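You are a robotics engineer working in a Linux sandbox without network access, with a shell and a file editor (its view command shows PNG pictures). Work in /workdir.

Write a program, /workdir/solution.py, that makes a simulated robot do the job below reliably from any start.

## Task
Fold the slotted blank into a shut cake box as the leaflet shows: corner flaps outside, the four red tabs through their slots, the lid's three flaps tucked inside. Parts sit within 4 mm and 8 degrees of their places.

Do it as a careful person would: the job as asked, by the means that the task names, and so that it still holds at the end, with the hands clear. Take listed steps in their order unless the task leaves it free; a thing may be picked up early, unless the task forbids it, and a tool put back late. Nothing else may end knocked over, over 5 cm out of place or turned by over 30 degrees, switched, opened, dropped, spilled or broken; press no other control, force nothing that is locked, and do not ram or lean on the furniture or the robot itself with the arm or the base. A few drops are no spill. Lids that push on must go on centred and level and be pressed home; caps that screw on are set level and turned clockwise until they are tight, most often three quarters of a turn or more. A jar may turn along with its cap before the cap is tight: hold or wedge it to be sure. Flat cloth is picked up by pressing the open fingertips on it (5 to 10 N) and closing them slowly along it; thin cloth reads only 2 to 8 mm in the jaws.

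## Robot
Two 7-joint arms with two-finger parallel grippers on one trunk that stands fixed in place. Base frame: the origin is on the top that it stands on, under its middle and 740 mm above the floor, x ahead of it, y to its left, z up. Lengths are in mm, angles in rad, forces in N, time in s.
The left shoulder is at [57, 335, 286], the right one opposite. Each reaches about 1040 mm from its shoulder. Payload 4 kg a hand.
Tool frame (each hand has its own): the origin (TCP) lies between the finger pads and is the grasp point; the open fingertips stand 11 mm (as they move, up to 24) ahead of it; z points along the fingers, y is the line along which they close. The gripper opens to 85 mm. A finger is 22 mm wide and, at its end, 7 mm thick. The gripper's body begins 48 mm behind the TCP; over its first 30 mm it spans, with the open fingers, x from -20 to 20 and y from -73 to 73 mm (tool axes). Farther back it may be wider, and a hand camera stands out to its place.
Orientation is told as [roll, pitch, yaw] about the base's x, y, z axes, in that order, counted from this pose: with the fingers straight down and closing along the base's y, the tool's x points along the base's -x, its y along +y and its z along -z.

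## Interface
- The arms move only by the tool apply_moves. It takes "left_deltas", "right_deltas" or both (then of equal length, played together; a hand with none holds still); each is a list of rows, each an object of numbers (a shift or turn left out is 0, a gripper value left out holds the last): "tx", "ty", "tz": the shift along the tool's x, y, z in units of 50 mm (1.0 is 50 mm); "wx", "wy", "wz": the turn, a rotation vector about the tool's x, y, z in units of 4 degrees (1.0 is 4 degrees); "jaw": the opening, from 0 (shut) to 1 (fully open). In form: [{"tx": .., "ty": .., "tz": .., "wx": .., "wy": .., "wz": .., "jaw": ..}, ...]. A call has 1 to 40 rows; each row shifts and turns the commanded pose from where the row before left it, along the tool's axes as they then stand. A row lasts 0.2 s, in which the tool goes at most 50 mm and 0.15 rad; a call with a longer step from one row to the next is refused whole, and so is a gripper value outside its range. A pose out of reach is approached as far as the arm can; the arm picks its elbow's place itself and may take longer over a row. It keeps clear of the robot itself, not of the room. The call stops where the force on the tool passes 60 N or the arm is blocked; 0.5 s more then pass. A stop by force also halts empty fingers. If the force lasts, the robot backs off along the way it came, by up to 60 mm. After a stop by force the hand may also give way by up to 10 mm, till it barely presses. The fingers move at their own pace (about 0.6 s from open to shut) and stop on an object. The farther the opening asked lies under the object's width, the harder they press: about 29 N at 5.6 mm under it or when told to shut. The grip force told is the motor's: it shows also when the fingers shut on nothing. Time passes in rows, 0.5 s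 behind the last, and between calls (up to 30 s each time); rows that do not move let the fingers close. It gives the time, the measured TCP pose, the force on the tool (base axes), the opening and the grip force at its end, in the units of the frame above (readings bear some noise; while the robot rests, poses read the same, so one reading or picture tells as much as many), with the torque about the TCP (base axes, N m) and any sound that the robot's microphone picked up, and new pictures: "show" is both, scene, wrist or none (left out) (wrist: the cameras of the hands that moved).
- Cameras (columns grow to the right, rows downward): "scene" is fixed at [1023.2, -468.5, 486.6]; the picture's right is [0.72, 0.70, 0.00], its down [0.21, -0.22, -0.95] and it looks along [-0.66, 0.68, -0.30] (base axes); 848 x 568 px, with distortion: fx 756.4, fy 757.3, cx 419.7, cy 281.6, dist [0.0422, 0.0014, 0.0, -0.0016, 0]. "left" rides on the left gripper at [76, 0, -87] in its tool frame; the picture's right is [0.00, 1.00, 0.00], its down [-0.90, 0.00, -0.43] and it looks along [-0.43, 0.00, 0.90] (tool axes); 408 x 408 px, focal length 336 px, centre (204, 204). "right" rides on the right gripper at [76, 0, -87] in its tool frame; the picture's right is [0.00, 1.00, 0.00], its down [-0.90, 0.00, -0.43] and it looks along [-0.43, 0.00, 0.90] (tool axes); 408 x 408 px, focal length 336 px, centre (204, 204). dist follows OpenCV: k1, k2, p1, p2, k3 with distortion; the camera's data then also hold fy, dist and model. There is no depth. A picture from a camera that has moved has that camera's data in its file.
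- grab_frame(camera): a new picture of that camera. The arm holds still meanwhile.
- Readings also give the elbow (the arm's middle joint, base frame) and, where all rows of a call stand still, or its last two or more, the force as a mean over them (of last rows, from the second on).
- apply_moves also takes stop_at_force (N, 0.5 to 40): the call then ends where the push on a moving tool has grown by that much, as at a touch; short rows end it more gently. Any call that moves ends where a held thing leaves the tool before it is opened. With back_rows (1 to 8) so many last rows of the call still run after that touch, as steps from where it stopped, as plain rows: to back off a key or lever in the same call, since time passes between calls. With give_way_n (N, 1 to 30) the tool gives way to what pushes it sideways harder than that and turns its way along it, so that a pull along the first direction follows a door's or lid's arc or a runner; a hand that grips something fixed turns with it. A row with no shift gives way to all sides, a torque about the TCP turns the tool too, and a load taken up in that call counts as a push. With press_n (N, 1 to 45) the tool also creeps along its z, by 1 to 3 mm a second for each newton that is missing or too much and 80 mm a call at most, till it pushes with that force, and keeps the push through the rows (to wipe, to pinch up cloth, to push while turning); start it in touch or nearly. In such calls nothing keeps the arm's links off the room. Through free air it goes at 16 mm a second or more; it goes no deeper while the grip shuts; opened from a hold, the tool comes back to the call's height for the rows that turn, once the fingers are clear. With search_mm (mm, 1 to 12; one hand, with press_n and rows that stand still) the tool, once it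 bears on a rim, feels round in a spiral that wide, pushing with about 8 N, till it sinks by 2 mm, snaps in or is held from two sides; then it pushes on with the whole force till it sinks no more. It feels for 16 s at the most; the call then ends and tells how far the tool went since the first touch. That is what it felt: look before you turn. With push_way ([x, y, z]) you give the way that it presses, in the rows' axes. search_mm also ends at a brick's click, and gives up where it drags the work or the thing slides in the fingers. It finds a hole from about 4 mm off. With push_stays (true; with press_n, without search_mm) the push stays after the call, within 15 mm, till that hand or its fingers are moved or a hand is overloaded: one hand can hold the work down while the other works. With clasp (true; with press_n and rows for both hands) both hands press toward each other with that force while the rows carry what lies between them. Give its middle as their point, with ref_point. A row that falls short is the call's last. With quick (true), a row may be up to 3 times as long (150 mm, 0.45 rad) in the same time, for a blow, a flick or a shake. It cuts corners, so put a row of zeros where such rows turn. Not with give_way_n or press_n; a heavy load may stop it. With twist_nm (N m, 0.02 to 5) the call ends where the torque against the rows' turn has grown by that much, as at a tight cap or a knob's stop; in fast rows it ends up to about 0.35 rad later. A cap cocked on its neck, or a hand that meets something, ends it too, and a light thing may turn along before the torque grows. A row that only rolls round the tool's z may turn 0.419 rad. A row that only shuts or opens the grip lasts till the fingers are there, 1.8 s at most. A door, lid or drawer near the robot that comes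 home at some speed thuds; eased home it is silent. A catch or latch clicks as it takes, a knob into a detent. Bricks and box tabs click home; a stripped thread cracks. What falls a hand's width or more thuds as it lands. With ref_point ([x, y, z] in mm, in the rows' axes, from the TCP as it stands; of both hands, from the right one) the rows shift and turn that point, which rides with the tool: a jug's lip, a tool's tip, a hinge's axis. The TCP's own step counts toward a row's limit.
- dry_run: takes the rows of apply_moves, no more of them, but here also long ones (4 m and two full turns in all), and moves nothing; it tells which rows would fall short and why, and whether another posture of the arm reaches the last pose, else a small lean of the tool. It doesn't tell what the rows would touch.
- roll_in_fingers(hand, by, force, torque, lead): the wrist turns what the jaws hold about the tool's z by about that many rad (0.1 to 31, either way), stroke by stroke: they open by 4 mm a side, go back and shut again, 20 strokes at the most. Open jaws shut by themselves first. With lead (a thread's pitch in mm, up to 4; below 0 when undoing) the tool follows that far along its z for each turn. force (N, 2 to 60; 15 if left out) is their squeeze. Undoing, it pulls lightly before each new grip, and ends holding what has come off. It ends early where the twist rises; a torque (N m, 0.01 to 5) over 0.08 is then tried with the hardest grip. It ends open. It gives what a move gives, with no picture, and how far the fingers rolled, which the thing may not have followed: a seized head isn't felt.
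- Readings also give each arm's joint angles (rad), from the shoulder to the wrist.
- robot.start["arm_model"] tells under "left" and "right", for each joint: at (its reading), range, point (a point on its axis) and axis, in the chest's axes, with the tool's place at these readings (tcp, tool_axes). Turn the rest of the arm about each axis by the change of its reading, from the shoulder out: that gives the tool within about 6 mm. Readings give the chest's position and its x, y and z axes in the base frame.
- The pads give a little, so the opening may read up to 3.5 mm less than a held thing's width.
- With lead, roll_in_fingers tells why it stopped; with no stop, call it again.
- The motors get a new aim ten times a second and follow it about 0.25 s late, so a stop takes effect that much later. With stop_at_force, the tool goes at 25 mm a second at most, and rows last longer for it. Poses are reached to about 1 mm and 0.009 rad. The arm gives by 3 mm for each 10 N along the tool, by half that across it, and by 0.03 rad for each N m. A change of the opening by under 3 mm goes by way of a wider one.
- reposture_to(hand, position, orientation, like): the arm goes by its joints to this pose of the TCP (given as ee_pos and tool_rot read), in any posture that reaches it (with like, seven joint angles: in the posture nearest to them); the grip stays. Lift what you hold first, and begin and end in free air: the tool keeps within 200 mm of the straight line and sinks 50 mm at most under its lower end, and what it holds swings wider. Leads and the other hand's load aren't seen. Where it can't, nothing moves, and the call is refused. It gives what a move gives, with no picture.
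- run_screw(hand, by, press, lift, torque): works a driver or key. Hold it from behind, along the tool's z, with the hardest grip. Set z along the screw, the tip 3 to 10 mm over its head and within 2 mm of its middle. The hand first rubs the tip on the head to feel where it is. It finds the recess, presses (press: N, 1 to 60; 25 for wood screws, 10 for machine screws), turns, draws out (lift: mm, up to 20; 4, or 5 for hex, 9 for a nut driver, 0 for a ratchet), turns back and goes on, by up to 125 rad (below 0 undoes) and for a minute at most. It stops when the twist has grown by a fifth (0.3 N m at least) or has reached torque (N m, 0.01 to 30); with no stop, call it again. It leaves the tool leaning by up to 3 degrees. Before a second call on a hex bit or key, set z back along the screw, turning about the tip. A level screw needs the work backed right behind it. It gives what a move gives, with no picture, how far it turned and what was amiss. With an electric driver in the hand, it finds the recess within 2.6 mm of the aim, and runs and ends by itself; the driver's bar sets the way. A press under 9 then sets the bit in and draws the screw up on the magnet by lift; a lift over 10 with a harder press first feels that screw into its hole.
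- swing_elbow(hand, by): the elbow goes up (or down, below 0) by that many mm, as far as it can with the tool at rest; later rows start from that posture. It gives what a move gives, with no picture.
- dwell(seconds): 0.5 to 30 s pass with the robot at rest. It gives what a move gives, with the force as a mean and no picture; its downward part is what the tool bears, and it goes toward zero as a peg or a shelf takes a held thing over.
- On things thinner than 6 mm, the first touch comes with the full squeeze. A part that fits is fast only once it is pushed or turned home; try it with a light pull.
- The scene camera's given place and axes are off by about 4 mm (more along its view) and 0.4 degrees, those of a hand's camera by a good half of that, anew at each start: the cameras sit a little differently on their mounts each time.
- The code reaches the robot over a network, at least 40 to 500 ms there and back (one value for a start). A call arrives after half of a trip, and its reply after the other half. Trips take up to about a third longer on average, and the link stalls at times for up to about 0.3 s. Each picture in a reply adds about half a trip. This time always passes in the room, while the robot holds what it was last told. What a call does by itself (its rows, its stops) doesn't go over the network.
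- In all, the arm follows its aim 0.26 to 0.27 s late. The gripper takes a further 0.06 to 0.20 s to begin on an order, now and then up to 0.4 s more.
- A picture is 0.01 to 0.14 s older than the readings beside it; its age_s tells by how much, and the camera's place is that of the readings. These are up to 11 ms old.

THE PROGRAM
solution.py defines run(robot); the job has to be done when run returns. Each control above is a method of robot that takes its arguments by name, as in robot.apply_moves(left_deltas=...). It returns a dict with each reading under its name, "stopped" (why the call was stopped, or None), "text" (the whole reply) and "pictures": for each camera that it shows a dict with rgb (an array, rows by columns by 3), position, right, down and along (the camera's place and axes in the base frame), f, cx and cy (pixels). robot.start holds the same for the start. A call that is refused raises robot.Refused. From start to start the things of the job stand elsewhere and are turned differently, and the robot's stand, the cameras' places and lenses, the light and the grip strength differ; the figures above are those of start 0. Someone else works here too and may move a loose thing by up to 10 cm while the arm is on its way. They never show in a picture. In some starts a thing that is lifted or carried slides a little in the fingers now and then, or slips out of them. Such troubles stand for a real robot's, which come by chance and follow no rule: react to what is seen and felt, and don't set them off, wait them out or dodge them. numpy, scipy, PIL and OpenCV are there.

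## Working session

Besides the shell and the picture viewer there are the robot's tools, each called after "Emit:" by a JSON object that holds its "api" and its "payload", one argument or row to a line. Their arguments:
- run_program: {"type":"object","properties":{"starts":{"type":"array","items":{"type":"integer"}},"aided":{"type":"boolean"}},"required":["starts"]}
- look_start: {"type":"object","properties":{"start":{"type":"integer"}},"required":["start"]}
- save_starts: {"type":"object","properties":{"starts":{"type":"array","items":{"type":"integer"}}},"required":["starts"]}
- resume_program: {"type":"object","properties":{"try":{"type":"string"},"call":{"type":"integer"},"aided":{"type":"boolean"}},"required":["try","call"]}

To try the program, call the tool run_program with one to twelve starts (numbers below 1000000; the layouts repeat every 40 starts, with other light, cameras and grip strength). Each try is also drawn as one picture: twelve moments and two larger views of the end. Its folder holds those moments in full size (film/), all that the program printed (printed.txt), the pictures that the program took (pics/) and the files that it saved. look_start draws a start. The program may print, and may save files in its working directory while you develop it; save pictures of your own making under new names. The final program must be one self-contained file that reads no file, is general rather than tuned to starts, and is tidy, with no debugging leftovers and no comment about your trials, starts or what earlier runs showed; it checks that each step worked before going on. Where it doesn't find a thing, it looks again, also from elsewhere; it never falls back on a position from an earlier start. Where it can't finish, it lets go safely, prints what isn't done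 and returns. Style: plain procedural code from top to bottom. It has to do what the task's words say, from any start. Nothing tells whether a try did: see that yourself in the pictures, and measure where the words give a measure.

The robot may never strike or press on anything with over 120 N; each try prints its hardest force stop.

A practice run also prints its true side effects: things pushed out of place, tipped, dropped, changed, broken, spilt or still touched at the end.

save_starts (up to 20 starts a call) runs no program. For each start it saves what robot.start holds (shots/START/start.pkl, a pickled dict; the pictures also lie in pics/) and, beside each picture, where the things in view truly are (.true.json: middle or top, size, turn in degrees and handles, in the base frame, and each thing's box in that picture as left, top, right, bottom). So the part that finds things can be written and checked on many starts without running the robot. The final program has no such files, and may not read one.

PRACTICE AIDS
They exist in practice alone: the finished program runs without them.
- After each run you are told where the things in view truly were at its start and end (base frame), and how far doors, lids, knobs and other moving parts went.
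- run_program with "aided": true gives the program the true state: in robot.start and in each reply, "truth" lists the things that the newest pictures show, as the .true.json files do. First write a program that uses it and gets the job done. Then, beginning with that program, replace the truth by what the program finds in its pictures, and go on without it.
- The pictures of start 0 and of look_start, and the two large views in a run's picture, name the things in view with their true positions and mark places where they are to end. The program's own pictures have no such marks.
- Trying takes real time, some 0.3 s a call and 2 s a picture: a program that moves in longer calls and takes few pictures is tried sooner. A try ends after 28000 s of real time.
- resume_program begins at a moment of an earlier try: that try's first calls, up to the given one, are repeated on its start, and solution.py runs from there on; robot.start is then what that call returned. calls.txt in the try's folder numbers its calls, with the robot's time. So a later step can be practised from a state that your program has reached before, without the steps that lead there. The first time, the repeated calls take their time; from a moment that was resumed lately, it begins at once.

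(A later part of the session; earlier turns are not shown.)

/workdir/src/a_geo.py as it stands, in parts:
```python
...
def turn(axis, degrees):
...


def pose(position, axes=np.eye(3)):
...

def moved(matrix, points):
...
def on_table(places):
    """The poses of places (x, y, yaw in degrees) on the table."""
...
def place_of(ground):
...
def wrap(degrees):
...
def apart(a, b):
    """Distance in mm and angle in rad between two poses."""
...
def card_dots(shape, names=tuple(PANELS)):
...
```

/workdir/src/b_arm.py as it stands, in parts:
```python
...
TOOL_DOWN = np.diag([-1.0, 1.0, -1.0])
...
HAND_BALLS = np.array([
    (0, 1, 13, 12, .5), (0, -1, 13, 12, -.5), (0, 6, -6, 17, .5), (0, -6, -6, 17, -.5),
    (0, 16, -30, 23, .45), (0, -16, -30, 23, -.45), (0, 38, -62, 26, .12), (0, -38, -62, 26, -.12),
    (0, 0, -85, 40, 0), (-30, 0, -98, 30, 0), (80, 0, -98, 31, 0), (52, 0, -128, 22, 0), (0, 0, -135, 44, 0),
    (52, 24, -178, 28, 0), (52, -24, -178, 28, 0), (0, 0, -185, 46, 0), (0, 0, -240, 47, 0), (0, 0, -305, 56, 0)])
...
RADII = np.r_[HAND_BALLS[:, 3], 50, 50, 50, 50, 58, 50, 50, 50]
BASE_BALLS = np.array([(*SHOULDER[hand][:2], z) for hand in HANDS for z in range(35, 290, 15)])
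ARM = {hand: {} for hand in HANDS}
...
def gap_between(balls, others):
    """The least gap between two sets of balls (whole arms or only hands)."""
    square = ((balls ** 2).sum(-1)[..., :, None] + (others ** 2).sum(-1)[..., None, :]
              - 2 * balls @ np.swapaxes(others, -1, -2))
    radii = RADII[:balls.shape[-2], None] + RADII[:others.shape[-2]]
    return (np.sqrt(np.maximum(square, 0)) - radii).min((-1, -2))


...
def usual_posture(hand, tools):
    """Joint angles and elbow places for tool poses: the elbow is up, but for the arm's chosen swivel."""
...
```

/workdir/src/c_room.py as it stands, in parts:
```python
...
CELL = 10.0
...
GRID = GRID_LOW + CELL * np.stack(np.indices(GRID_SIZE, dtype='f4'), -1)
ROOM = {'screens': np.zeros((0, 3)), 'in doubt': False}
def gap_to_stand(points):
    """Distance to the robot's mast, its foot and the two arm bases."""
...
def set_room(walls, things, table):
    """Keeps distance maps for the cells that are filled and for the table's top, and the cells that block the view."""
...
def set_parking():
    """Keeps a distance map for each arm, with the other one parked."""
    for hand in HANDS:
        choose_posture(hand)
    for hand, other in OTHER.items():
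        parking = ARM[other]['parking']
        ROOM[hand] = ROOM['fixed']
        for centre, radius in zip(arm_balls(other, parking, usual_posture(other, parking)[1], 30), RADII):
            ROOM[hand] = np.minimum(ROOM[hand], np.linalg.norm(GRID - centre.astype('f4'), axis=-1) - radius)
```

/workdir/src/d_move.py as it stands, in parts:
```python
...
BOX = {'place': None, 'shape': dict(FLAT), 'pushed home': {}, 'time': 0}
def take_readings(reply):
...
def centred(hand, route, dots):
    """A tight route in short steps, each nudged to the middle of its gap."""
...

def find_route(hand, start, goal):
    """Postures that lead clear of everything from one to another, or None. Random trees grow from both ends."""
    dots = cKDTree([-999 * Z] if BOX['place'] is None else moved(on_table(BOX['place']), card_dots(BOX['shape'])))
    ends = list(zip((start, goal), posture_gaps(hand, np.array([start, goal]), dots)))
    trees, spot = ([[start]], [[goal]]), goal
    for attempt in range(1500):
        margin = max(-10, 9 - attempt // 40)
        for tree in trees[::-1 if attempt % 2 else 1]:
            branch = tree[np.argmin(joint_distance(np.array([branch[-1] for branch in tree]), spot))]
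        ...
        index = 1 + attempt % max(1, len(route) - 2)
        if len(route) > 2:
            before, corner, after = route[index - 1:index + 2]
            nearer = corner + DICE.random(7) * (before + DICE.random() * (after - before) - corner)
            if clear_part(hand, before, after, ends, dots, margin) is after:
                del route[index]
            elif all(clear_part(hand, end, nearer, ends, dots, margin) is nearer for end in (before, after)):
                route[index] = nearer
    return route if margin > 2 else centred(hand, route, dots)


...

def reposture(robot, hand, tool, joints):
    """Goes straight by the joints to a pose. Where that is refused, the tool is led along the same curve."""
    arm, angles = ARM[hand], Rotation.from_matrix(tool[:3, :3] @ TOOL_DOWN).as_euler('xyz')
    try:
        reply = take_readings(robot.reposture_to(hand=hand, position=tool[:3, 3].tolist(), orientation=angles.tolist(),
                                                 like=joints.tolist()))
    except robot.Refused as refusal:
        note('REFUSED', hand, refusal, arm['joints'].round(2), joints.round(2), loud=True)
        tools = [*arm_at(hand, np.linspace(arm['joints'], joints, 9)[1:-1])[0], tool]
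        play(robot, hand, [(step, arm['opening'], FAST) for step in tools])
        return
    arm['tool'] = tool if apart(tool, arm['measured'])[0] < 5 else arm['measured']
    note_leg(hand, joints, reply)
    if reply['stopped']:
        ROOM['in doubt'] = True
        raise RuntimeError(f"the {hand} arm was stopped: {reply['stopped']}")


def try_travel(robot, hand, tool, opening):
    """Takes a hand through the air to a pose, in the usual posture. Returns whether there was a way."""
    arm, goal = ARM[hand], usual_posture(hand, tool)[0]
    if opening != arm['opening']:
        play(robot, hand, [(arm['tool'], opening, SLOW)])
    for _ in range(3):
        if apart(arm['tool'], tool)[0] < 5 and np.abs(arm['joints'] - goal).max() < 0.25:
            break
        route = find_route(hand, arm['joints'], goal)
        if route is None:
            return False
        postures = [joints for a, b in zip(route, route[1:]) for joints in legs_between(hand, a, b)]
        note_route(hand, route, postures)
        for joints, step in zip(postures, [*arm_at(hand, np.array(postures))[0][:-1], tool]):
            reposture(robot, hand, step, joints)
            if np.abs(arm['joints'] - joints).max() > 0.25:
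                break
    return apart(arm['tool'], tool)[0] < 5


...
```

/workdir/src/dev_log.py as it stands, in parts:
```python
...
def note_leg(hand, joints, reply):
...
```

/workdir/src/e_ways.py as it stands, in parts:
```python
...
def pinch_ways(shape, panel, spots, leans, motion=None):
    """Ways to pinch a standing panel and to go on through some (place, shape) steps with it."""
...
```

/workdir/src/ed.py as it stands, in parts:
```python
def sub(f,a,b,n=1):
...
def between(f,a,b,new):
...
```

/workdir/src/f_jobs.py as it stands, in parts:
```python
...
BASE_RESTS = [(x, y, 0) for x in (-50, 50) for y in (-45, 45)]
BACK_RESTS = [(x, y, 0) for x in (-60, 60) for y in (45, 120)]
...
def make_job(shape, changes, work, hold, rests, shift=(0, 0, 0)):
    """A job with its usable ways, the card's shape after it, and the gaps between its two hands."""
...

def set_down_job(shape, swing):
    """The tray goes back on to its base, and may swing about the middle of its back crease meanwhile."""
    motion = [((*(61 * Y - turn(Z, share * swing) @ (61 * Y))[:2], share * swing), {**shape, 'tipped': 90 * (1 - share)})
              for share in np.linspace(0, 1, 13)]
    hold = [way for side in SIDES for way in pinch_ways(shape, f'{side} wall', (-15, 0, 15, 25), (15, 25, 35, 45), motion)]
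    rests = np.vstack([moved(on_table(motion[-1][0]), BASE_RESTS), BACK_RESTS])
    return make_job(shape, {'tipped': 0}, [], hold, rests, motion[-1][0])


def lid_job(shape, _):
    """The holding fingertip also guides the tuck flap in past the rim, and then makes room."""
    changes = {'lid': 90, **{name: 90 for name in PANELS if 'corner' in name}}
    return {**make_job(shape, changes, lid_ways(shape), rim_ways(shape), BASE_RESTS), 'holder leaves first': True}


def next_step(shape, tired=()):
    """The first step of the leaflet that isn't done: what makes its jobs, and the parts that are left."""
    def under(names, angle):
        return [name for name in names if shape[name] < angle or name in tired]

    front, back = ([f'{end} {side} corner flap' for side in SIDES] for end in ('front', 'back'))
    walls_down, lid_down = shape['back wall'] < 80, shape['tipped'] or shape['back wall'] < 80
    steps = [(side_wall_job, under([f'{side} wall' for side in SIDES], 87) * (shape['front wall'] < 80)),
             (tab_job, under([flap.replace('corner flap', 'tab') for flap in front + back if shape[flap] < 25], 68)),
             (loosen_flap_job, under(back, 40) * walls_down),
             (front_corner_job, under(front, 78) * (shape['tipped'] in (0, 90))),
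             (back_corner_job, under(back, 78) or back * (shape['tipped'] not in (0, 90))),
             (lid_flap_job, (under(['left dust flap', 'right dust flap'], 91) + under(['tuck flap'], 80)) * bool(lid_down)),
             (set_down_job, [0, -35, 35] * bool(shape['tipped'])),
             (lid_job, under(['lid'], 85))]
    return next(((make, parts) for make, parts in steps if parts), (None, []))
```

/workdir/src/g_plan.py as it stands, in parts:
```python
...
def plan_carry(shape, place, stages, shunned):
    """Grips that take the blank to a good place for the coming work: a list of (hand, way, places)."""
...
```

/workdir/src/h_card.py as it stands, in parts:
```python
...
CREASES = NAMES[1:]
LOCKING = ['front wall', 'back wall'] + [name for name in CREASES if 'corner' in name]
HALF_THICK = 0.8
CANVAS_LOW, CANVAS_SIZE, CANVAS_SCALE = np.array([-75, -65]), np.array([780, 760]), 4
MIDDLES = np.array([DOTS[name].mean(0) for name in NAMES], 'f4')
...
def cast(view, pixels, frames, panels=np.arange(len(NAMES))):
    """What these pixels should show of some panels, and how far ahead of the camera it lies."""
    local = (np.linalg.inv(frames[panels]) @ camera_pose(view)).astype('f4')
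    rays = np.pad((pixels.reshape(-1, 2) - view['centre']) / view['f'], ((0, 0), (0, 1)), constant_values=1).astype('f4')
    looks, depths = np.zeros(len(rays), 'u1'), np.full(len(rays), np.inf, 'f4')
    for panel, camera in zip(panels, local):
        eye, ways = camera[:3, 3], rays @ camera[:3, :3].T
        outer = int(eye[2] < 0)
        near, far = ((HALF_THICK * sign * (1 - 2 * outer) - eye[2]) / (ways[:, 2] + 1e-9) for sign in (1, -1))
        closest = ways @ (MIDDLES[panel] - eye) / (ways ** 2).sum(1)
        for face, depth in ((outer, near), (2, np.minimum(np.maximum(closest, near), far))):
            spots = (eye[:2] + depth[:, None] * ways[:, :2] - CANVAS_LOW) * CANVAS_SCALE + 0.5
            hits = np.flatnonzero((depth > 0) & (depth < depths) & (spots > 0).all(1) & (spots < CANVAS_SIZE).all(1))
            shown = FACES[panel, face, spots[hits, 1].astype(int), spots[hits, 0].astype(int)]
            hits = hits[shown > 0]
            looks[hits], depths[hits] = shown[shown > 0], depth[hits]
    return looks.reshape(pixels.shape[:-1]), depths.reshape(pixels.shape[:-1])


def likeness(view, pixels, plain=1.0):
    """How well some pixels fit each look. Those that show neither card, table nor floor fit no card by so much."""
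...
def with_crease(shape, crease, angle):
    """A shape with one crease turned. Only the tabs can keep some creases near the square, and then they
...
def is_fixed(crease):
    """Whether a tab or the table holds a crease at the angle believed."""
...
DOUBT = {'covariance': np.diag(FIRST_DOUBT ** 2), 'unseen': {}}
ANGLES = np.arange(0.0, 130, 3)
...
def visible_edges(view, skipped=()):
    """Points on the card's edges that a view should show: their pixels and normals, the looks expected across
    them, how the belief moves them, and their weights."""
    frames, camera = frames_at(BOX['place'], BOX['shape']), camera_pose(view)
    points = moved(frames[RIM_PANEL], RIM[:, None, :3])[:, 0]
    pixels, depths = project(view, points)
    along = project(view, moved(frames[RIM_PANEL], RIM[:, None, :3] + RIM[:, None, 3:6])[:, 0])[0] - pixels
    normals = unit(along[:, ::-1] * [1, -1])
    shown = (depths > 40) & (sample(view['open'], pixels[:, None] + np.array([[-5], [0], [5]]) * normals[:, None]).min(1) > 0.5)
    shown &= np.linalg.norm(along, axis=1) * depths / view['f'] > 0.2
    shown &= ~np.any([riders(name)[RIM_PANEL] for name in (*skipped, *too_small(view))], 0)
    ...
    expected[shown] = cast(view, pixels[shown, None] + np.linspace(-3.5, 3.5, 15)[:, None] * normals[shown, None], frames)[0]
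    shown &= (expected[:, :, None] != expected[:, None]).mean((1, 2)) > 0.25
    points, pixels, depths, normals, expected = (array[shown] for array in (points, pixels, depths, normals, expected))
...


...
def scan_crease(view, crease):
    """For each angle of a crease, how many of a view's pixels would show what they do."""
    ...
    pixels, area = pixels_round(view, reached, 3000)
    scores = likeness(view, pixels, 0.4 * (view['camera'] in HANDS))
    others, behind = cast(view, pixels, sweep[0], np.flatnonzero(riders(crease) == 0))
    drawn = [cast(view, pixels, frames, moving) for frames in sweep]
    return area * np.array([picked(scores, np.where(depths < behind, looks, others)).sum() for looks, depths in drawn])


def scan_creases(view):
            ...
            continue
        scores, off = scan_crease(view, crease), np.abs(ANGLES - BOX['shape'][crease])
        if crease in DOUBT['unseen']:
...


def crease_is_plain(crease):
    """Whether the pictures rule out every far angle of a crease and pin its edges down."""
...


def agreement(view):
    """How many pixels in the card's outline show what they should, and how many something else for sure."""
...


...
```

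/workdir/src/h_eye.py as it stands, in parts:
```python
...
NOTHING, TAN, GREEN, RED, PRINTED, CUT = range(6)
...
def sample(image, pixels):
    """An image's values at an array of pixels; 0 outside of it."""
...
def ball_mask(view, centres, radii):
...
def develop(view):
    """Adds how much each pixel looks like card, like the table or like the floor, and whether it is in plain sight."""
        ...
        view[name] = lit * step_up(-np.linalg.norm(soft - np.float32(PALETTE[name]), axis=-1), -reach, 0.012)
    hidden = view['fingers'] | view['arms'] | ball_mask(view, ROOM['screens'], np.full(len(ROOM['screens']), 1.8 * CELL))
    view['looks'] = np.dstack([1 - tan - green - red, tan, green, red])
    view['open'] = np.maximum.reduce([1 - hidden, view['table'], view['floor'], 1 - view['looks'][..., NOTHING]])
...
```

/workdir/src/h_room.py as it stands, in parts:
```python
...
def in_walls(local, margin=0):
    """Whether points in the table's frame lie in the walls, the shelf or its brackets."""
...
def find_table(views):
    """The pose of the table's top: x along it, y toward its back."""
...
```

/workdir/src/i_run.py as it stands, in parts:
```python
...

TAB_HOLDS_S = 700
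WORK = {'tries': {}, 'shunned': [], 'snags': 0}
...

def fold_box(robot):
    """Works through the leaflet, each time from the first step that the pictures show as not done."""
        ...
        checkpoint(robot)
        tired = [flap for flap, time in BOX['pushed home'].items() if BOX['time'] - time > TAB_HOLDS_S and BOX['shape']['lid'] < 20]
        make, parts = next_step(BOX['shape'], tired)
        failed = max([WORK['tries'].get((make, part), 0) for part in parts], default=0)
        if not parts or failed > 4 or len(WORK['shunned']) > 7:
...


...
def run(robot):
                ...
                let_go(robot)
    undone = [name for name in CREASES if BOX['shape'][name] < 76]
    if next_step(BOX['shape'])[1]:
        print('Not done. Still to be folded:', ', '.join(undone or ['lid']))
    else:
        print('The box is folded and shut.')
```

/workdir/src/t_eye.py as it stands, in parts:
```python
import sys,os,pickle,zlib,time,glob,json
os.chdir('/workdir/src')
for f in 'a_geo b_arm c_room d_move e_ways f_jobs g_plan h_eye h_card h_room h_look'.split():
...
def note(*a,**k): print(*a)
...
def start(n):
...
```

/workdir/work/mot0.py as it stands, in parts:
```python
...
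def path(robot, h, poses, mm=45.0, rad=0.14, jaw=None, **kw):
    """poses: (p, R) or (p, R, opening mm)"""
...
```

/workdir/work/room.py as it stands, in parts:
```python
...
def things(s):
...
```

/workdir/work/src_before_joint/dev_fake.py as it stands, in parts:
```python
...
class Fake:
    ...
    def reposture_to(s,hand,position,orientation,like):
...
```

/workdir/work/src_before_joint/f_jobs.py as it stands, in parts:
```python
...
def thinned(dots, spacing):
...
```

View /workdir/work/v.png

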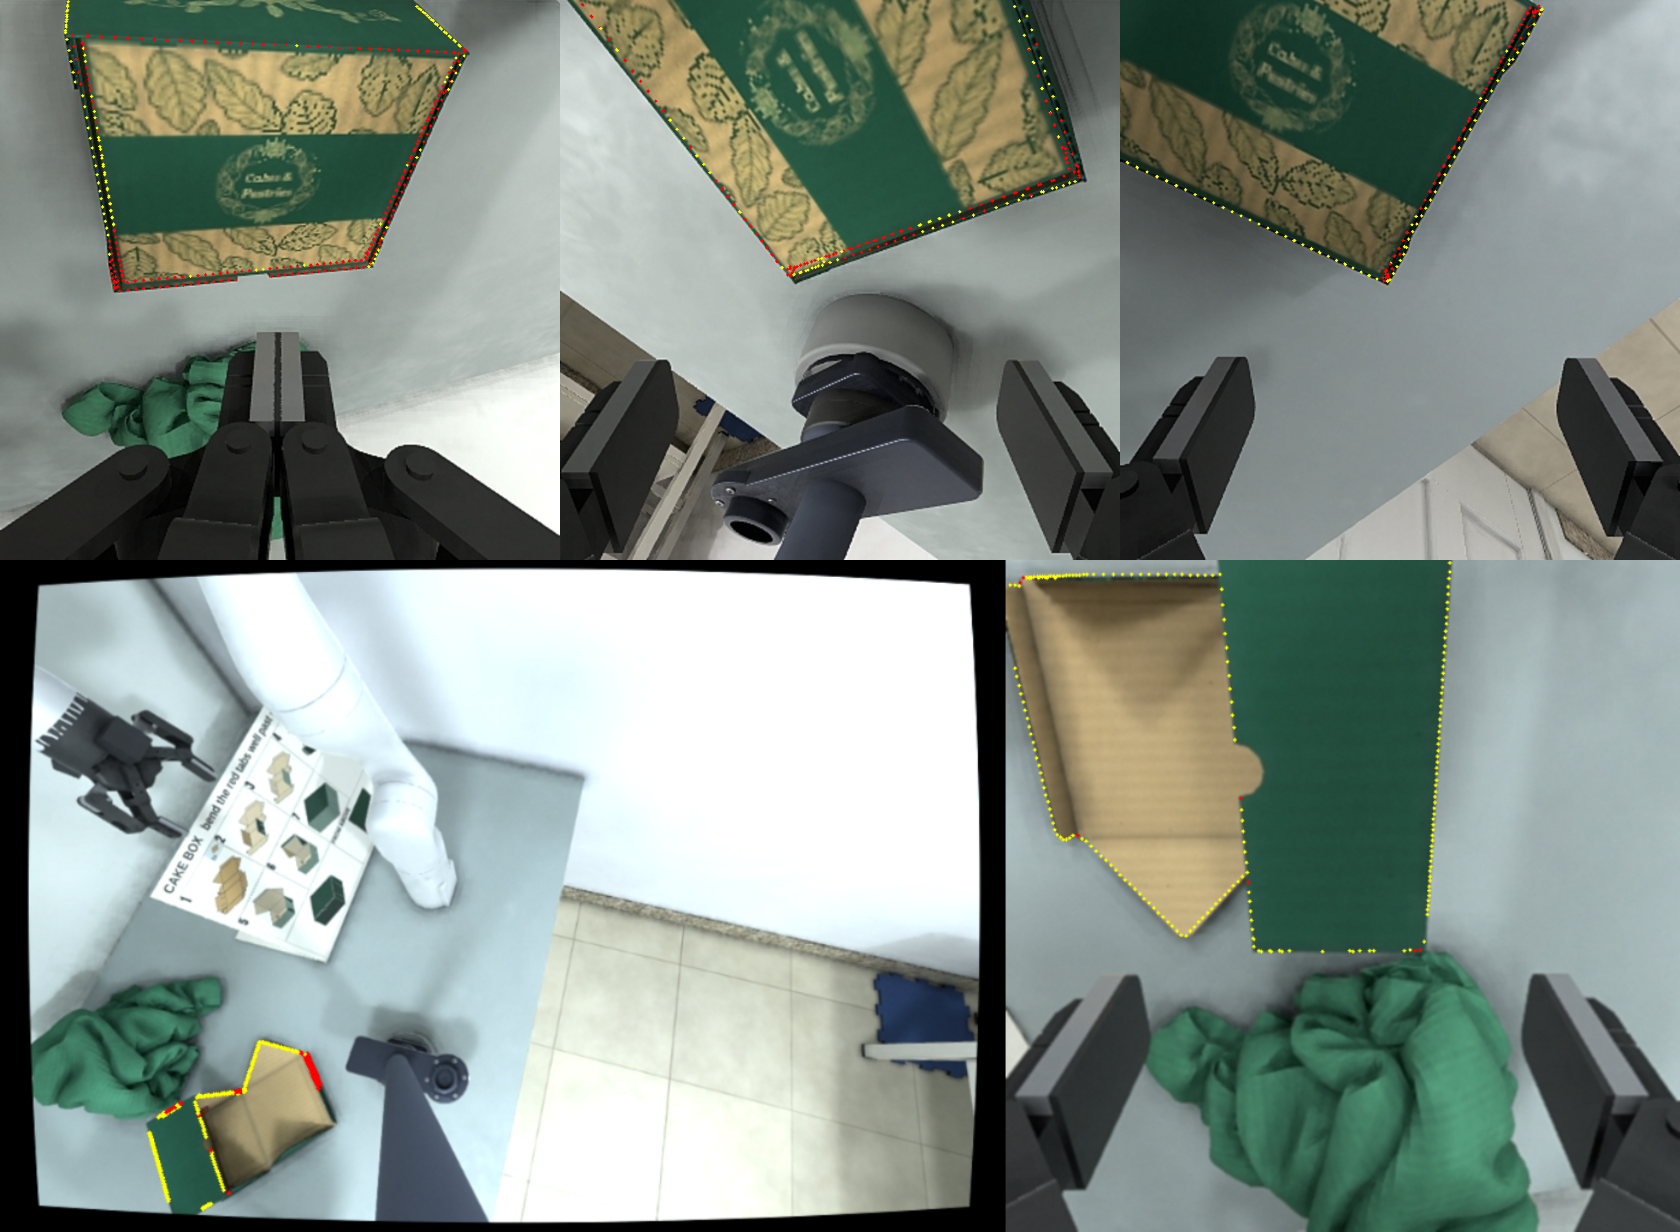

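```bash
cd /workdir/src && cat > /tmp/p.py <<'EOF'
import sys;sys.path.insert(0,'/workdir/src')
from ed import *
# backdrop
sub('h_eye.py',"""    hidden = view['fingers'] | view['arms'] | ball_mask(view, ROOM['screens'], np.full(len(ROOM['screens']), 1.8 * CELL))
""","""    screened = ball_mask(view, ROOM['screens'], np.full(len(ROOM['screens']), 1.8 * CELL))
    hidden, view['maybe cloth'] = view['fingers'] | view['arms'] | screened, green * screened
""")
sub('h_card.py',"""    scores = likeness(view, pixels, 0.4 * (view['camera'] in HANDS))
""","""    scores = likeness(view, pixels, 0.4 * (view['camera'] in HANDS))
    scores[:, NOTHING] = np.maximum(scores[:, NOTHING], sample(view['maybe cloth'], pixels))
""")
# shut box
sub('h_card.py',"""        for face, depth in ((outer, near), (2,""","""        for face, depth in ((2 if dark_inside and not outer else outer, near), (2,""")
sub('h_card.py',"""    looks, depths = np.zeros(len(rays), 'u1'), np.full(len(rays), np.inf, 'f4')
""","""    looks, depths, dark_inside = np.zeros(len(rays), 'u1'), np.full(len(rays), np.inf, 'f4'), BOX['shape']['lid'] > 75
""")
sub('h_card.py',"(expected[:, :, None] != expected[:, None]).mean((1, 2)) > 0.25","DISTINCT[expected[:, :, None], expected[:, None]].mean((1, 2)) > 0.25")
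sub('h_card.py',"HALF_THICK = 0.8\n","""ALIKE = [{TAN, PRINTED}, {GREEN, PRINTED}, {TAN, CUT}, {PRINTED, CUT}]
DISTINCT = np.array([[a != b and {a, b} not in ALIKE for a in range(CUT + 1)] for b in range(CUT + 1)])
HALF_THICK = 0.8
""")
between('h_card.py',"def crease_is_plain","def agreement",'''def angles_off(crease):
    """How far from the belief each of the scanned angles would put a crease."""
    return np.abs([with_crease(BOX['shape'], crease, angle)[crease] - BOX['shape'][crease] for angle in ANGLES])


def crease_is_plain(crease):
    """Whether the pictures rule out every far angle of a crease and pin its edges down."""
    scores, length = DOUBT['unseen'][crease], DOTS[crease][:, 1].max()
    off, index = angles_off(crease), 3 + CREASES.index(crease)
    spread = np.sqrt(DOUBT['covariance'][index, index]) * (not is_fixed(crease))
    return scores[off < 5].max() - scores[off > 12 + 300 / length].max() > 30 and spread < 0.6 + 50 / length


''')
sub('h_card.py',"scan_crease(view, crease), np.abs(ANGLES - BOX['shape'][crease])","scan_crease(view, crease), angles_off(crease)")
# arm against arm
sub('b_arm.py',"BASE_BALLS =","# The elbow is wider along its axis, which counts where the two arms pass each other.\nPASSING_RADII = RADII + np.r_[[0] * (len(HAND_BALLS) + 2), 10, 22, 18, 8, 0, 0]\nBASE_BALLS =")
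sub('b_arm.py',"radii = RADII[:balls.shape[-2], None] + RADII[:others.shape[-2]]","radii = PASSING_RADII[:balls.shape[-2], None] + PASSING_RADII[:others.shape[-2]]")
sub('c_room.py',"usual_posture(other, parking)[1], 30), RADII)","usual_posture(other, parking)[1], 30), PASSING_RADII)")
between('d_move.py',"def reposture","def try_travel",'''def reposture(robot, hand, tool, joints):
    """Goes straight by the joints to a pose. Returns whether the robot took the order."""
    arm, angles = ARM[hand], Rotation.from_matrix(tool[:3, :3] @ TOOL_DOWN).as_euler('xyz')
    try:
        reply = take_readings(robot.reposture_to(hand=hand, position=tool[:3, 3].tolist(), orientation=angles.tolist(),
                                                 like=joints.tolist()))
    except robot.Refused:
        note('REFUSED', hand, arm['joints'].round(2), joints.round(2), ARM[OTHER[hand]]['joints'].round(2))
        return False
    arm['tool'] = tool if apart(tool, arm['measured'])[0] < 5 else arm['measured']
    note_leg(hand, joints, reply)
    if reply['stopped']:
        ROOM['in doubt'] = True
        raise RuntimeError(f"the {hand} arm was stopped: {reply['stopped']}")
    return True


''')
sub('d_move.py',"""    for _ in range(3):
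        if apart(arm['tool'], tool)[0] < 5 and np.abs(arm['joints'] - goal).max() < 0.25:
            break
        route = find_route(hand, arm['joints'], goal)
""","""    refused = False
    for _ in range(4):
        if apart(arm['tool'], tool)[0] < 5 and np.abs(arm['joints'] - goal).max() < 0.25:
            break
        route = find_route(hand, arm['joints'], goal, refused)
""")
sub('d_move.py',"""            reposture(robot, hand, step, joints)
            if np.abs""","""            refused = not reposture(robot, hand, step, joints)
            if refused or np.abs""")
sub('d_move.py',"def find_route(hand, start, goal):","def find_route(hand, start, goal, roomy):")
sub('d_move.py',"return route if margin > 2 else centred(hand, route, dots)","return centred(hand, route, dots) if roomy or margin < 3 else route")
# tired flaps
sub('i_run.py',"TAB_HOLDS_S = 700","TAB_HOLDS_S = 950")
sub('i_run.py',"""        tired = [flap for flap, time in BOX['pushed home'].items() if BOX['time'] - time > TAB_HOLDS_S and BOX['shape']['lid'] < 20]
        make, parts = next_step(BOX['shape'], tired)
""","""        make, parts = next_step(BOX['shape'], tired_flaps())
""")
sub('i_run.py',"def fold_box",'''def tired_flaps():
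    """A tab creeps back out of its slot, so a flap is pushed home again if that was long ago."""
    if WORK['snags'] or BOX['shape']['lid'] > 20:
        return []
    return [flap for flap, time in BOX['pushed home'].items() if BOX['time'] - time > TAB_HOLDS_S]


def fold_box''')
sub('f_jobs.py',"if shape[name] < angle or name in tired]","if shape[name] < angle]")
sub('f_jobs.py',"             (lid_flap_job,","             (push_home_job, tired),\n             (lid_flap_job,")
between('f_jobs.py',"def set_down_job","def lid_job",'''def set_down_job(shape, manner):
    """The tray goes back on to its base. Meanwhile its back crease may swing round and slide toward the lid."""
    swing, slide = manner
    motion = [((*((61 + share * slide) * Y - turn(Z, share * swing) @ (61 * Y))[:2], share * swing), {**shape, 'tipped': 90 * (1 - share)})
              for share in np.linspace(0, 1, 13)]
    hold = [way for side in SIDES for way in pinch_ways(shape, f'{side} wall', (-15, 0, 15, 25), (15, 25, 35, 45), motion)]
    rests = np.vstack([moved(on_table(motion[-1][0]), BASE_RESTS), BACK_RESTS])
    return make_job(shape, {'tipped': 0}, [], hold, rests, motion[-1][0])


''')
sub('f_jobs.py',"(set_down_job, [0, -35, 35] * bool(shape['tipped']))","(set_down_job, list(itertools.product((0, -35, 35), (0, 80))) * bool(shape['tipped']))")
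sub('i_run.py',"""    undone = [name for name in CREASES if BOX['shape'][name] < 76]
    if next_step(BOX['shape'])[1]:
        print('Not done. Still to be folded:', ', '.join(undone or ['lid']))
    else:
        print('The box is folded and shut.')
""","""    undone = [name for name in CREASES if BOX['shape'][name] < (85 if name == 'lid' else 60)]
    print(f'Not done. Still to be folded: {", ".join(undone)}.' if undone else 'The box is folded and shut.')
""")
EOF
python /tmp/p.py; sed -i 's/find_route(h,arm\[.joints.\],goal)/find_route(h,arm["joints"],goal,False)/' t19.py t12.py
cat > t25.py <<'EOF'
from t_eye import *
import t_eye
exec(open('i_run.py').read(),t_eye.__dict__)
G=t_eye.__dict__;OUT=[]
G['note']=lambda *a,**k:0;G['checkpoint']=lambda r:0;G['calibrate']=lambda *a:0
S={'side_wall_job':'W','tab_job':'t','loosen_flap_job':'o','front_corner_job':'F','back_corner_job':'B','lid_flap_job':'D','set_down_job':'S','lid_job':'L','push_home_job':'P'}
def carry_out(robot,job,plan):
    if 'tipped' in job['changes']: BOX['place']=place_of(on_table(BOX['place'])@on_table(job['shift']))
    BOX['shape']={**BOX['shape'],**job['changes']};OUT.append('%s%.1f'%(S[CUR[0].__name__],plan['score']))
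def relocate(robot,stages,shunned):
    t=time.time()
    for hand,way,track in plan_carry(BOX['shape'],BOX['place'],stages,shunned):
        BOX['place']=track[-1];OUT.append('>' if way['turns'] else '~')
    OUT.append('(%.0f,%.0f,%.0f|%.0fs)'%(*BOX['place'][:2],wrap(BOX['place'][2]),time.time()-t))
G.update(carry_out=carry_out,relocate=relocate);CUR=[0];adv=G['advance']
def advance(r,make,*a): CUR[0]=make;return adv(r,make,*a)
G['advance']=advance
def room(n):
    BOX.update(place=None,shape=dict(FLAT));s,views=start(n);ROOM['screens']=thinned(GRID[np.abs(gap_to_stand(GRID))<6],2*CELL)
    T=find_table([develop(v) for v in views]);local=moved(np.linalg.inv(T).astype('f4'),GRID);table=(np.abs(local[:,:,0,:2])<TABLE_HALF-10).all(-1)
    filled=(GRID[...,0]<-60)&(GRID[...,2]<280)&(gap_to_stand(GRID)>110)|(GRID[...,0]<-130)&(GRID[...,2]<280);th=things(n%40)
    for t in th.values():
        if 'leaflet' in t['name']:
            L=(GRID-[t['centre'][0],t['centre'][1],0])@turn(Z,t['yaw']);filled|=(np.abs(L[...,0])<228)&(np.abs(L[...,1])<115)&(L[...,2]<np.clip((L[...,1]+125)*1.8,10,280))
        if 'shirt' in t['name']: filled|=(np.hypot(GRID[...,0]-t['centre'][0],GRID[...,1]-t['centre'][1])<135)&(GRID[...,2]<150)
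    b=th['sturdy cake box'];BOX['place']=np.array([*b['centre'][:2],b['yaw']],float)
    filled&=table[...,None];filled[filled]=cKDTree(moved(on_table(BOX['place']),card_dots(FLAT))).query(GRID[filled],distance_upper_bound=30)[0]>14
    set_room(in_walls(local),filled,table);set_parking();return place_of(np.linalg.inv(T))
if __name__=='__main__':
  for n in map(int,sys.argv[1:]):
    t=time.time();o=room(n);OUT.clear();G['WORK'].update(tries={},shunned=[],snags=0)
    try: G['fold_box'](None)
    except RuntimeError as e: OUT.append('FAIL '+str(e))
    print(n,o.round(),'L' if ARM['left']['leans back'] else '','carries',sum(x in'>~' for x in OUT),' '.join(OUT),'%.0fs'%(time.time()-t),flush=True)
EOF
export OMP_NUM_THREADS=1; (timeout 550 python t25.py 14 0 8 13 15 16 > /tmp/a.txt 2>&1 &) ; timeout 550 python t25.py 23 25 29 32 34 37 39 > /tmp/b.txt 2>&1; sleep 5; cat /tmp/a.txt /tmp/b.txt
```

```text
14 [ -56. -208.  -90.]  carries 11 ~ (103,180,175|2s) W1.0 > (103,130,-35|3s) W1.2 t0.9 > (78,180,-95|2s) t1.3 t1.1 > (103,180,-170|1s) t1.1 o0.7 > (53,130,-95|1s) o0.7 > (103,130,145|1s) F1.0 > (103,155,-125|1s) F1.0 > > (78,130,-5|2s) B0.9 > > (103,280,175|2s) B1.2 D0.9 D1.0 FAIL no place for the next fold can be reached 52s
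0 [-152.  -88.  -89.]  carries 3 W1.0 > (167,-18,-94|6s) W1.1 t1.4 t1.3 t1.3 t1.1 o1.4 o1.4 > (242,132,86|6s) F1.3 F1.3 B1.1 B1.1 > (42,82,-64|4s) D1.3 D1.2 D1.2 S1.2 L1.0 39s
8 [-168.  -88.  -89.]  carries 4 W0.9 > (150,179,-131|6s) W1.2 t1.3 t1.3 t1.3 t1.1 o1.3 o1.3 > (225,29,19|5s) F1.3 F1.0 B1.4 > (50,279,-116|5s) B1.4 D1.2 D1.2 D1.0 > (150,79,-41|3s) S1.3 L1.3 42s
13 [  80. -104.  -90.]  carries 4 W0.6 > (158,124,-146|6s) W1.3 t1.3 t1.3 t1.1 t0.9 o1.3 o1.3 > (208,-51,154|5s) F1.3 F1.1 B1.3 > (158,-126,-11|6s) B1.5 D1.2 D1.2 > (183,-101,-176|3s) D1.2 S1.2 L0.7 51s
15 [ -96. -160.  -90.]  carries 8 ~ (119,179,60|1s) W0.7 > (144,129,-165|6s) W1.2 t1.2 t1.1 > (94,154,-90|4s) t1.4 t1.3 o1.3 o1.3 > (144,154,-30|3s) F1.3 F1.2 > (144,129,0|2s) B1.1 > (144,279,-180|5s) B1.5 D1.2 D1.1 > (119,-296,0|3s) D1.1 > (44,-121,-105|2s) S1.2 L0.7 64s
16 [ -40. -104.  -90.]  carries 5 W1.1 W0.9 t1.1 t1.1 > (205,-212,39|5s) t1.1 t1.1 o1.2 o1.1 F1.2 > (205,13,159|5s) F1.3 B1.4 > (130,-137,-21|5s) B1.4 D1.1 D1.1 > (155,-62,-171|2s) D1.2 > (180,-112,-171|2s) S1.2 L1.0 50s
23 [-136.  -96.  -89.]  carries 3 W1.0 W0.9 t1.1 t1.0 t0.9 > (162,176,-155|5s) t1.3 o1.4 o1.1 F1.3 > (187,26,-5|4s) F1.4 B1.4 > (237,276,145|4s) B1.4 D1.1 D1.0 D0.8 S0.8 L1.5 39s
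25 [ -40. -104.  -90.]  carries 3 W1.1 > (161,65,-68|7s) W1.2 t1.3 t1.3 t1.3 t1.2 > (211,-35,172|4s) o1.4 o1.1 F1.3 F1.0 B1.4 > (236,-285,22|4s) B1.3 D1.1 D1.0 D0.7 S1.2 L1.3 37s
29 [-144. -112.  -90.]  carries 6 W1.0 > (161,-7,-91|5s) W1.1 t1.3 t1.3 t1.2 t1.2 > (186,193,164|4s) o1.2 o1.0 F1.1 > (186,-107,-1|3s) F1.4 B1.4 > (136,193,-166|4s) B1.5 D1.2 D1.2 > (161,-282,-1|2s) D1.2 > (111,-82,-136|2s) S1.2 L1.3 46s
32 [-16. -96. -90.]  carries 4 W1.0 > (156,91,-61|8s) W1.3 t1.4 t1.3 t1.3 t1.2 o0.8 o0.7 > (231,166,89|5s) F1.3 F1.3 B1.1 B0.8 > (156,-109,-16|6s) D1.3 D1.1 > (206,-84,179|2s) D1.2 S1.2 L1.3 50s
34 [ -56. -128.  -90.]  carries 6 W1.0 > (149,174,-130|7s) W1.2 t1.3 t1.2 t1.2 t0.8 > (174,-251,35|5s) o1.2 o1.0 F1.2 > (174,-101,-175|5s) F1.3 B1.2 > (49,-251,-40|5s) B1.5 D1.2 D1.1 > (174,-101,-175|3s) D1.0 > (174,24,-10|3s) S1.2 L0.9 61s
37 [ -48. -104.  -91.]  carries 4 W1.3 W0.9 t1.4 t1.3 t1.2 > (214,-248,25|6s) t1.3 o1.3 o1.3 F1.3 > (214,-23,10|5s) F1.2 B1.3 > (39,177,-125|6s) B1.4 D1.2 D1.2 D1.0 > (139,-148,-140|2s) S1.2 L1.2 48s
39 [-136. -104.  -90.]  carries 4 W1.0 > (147,171,-141|6s) W1.2 t1.4 t1.3 t1.2 t0.9 o1.3 o1.2 > (222,196,99|6s) F1.1 F1.1 B1.2 > (47,-204,-51|4s) B1.5 D1.2 D1.2 D1.0 > (147,-79,-141|2s) S1.2 L1.3 45s
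```

```bash
cd /workdir/src; wc -l *.py | tail -50; ls /workdir/runs | tail -30
```

```text
   155 dev_log.py
    12 dev_room.py
    90 dev_truth.py
   265 e_ways.py
     4 ed.py
   126 f_jobs.py
   214 g_plan.py
   285 h_card.py
   117 h_eye.py
   186 h_look.py
    94 h_room.py
   199 i_run.py
    15 mk.py
    11 t1.py
     8 t10.py
     9 t11.py
    15 t12.py
    20 t13.py
     6 t14.py
     6 t15.py
     5 t16.py
     9 t17.py
    20 t18.py
    20 t19.py
    11 t2.py
    10 t20.py
    11 t21.py
    12 t22.py
     8 t23.py
    18 t24.py
    34 t25.py
    35 t3.py
    38 t4.py
    12 t5.py
    20 t6.py
    30 t7.py
     7 t8.py
    11 t9.py
    36 t_eye.py
    10 t_load.py
    15 t_plan.py
    24 t_tip.py
    57 x1.py
    29 x2.py
    36 x_bench.py
    22 x_drag.py
    25 x_loosen.py
    29 x_probe.py
     8 x_survey.py
  3081 total
036_start33
036_start9
037_start0
037_start1
037_start28
037_start33
037_start9
038_start33
039_start1
039_start10
039_start14
039_start28
039_start5
039_start9
040_start9
041_start14
042_start11
042_start12
042_start13
042_start14
042_start2
042_start28
042_start3
042_start36
042_start4
042_start6
042_start7
042_start8
043_start3
044_start3
```

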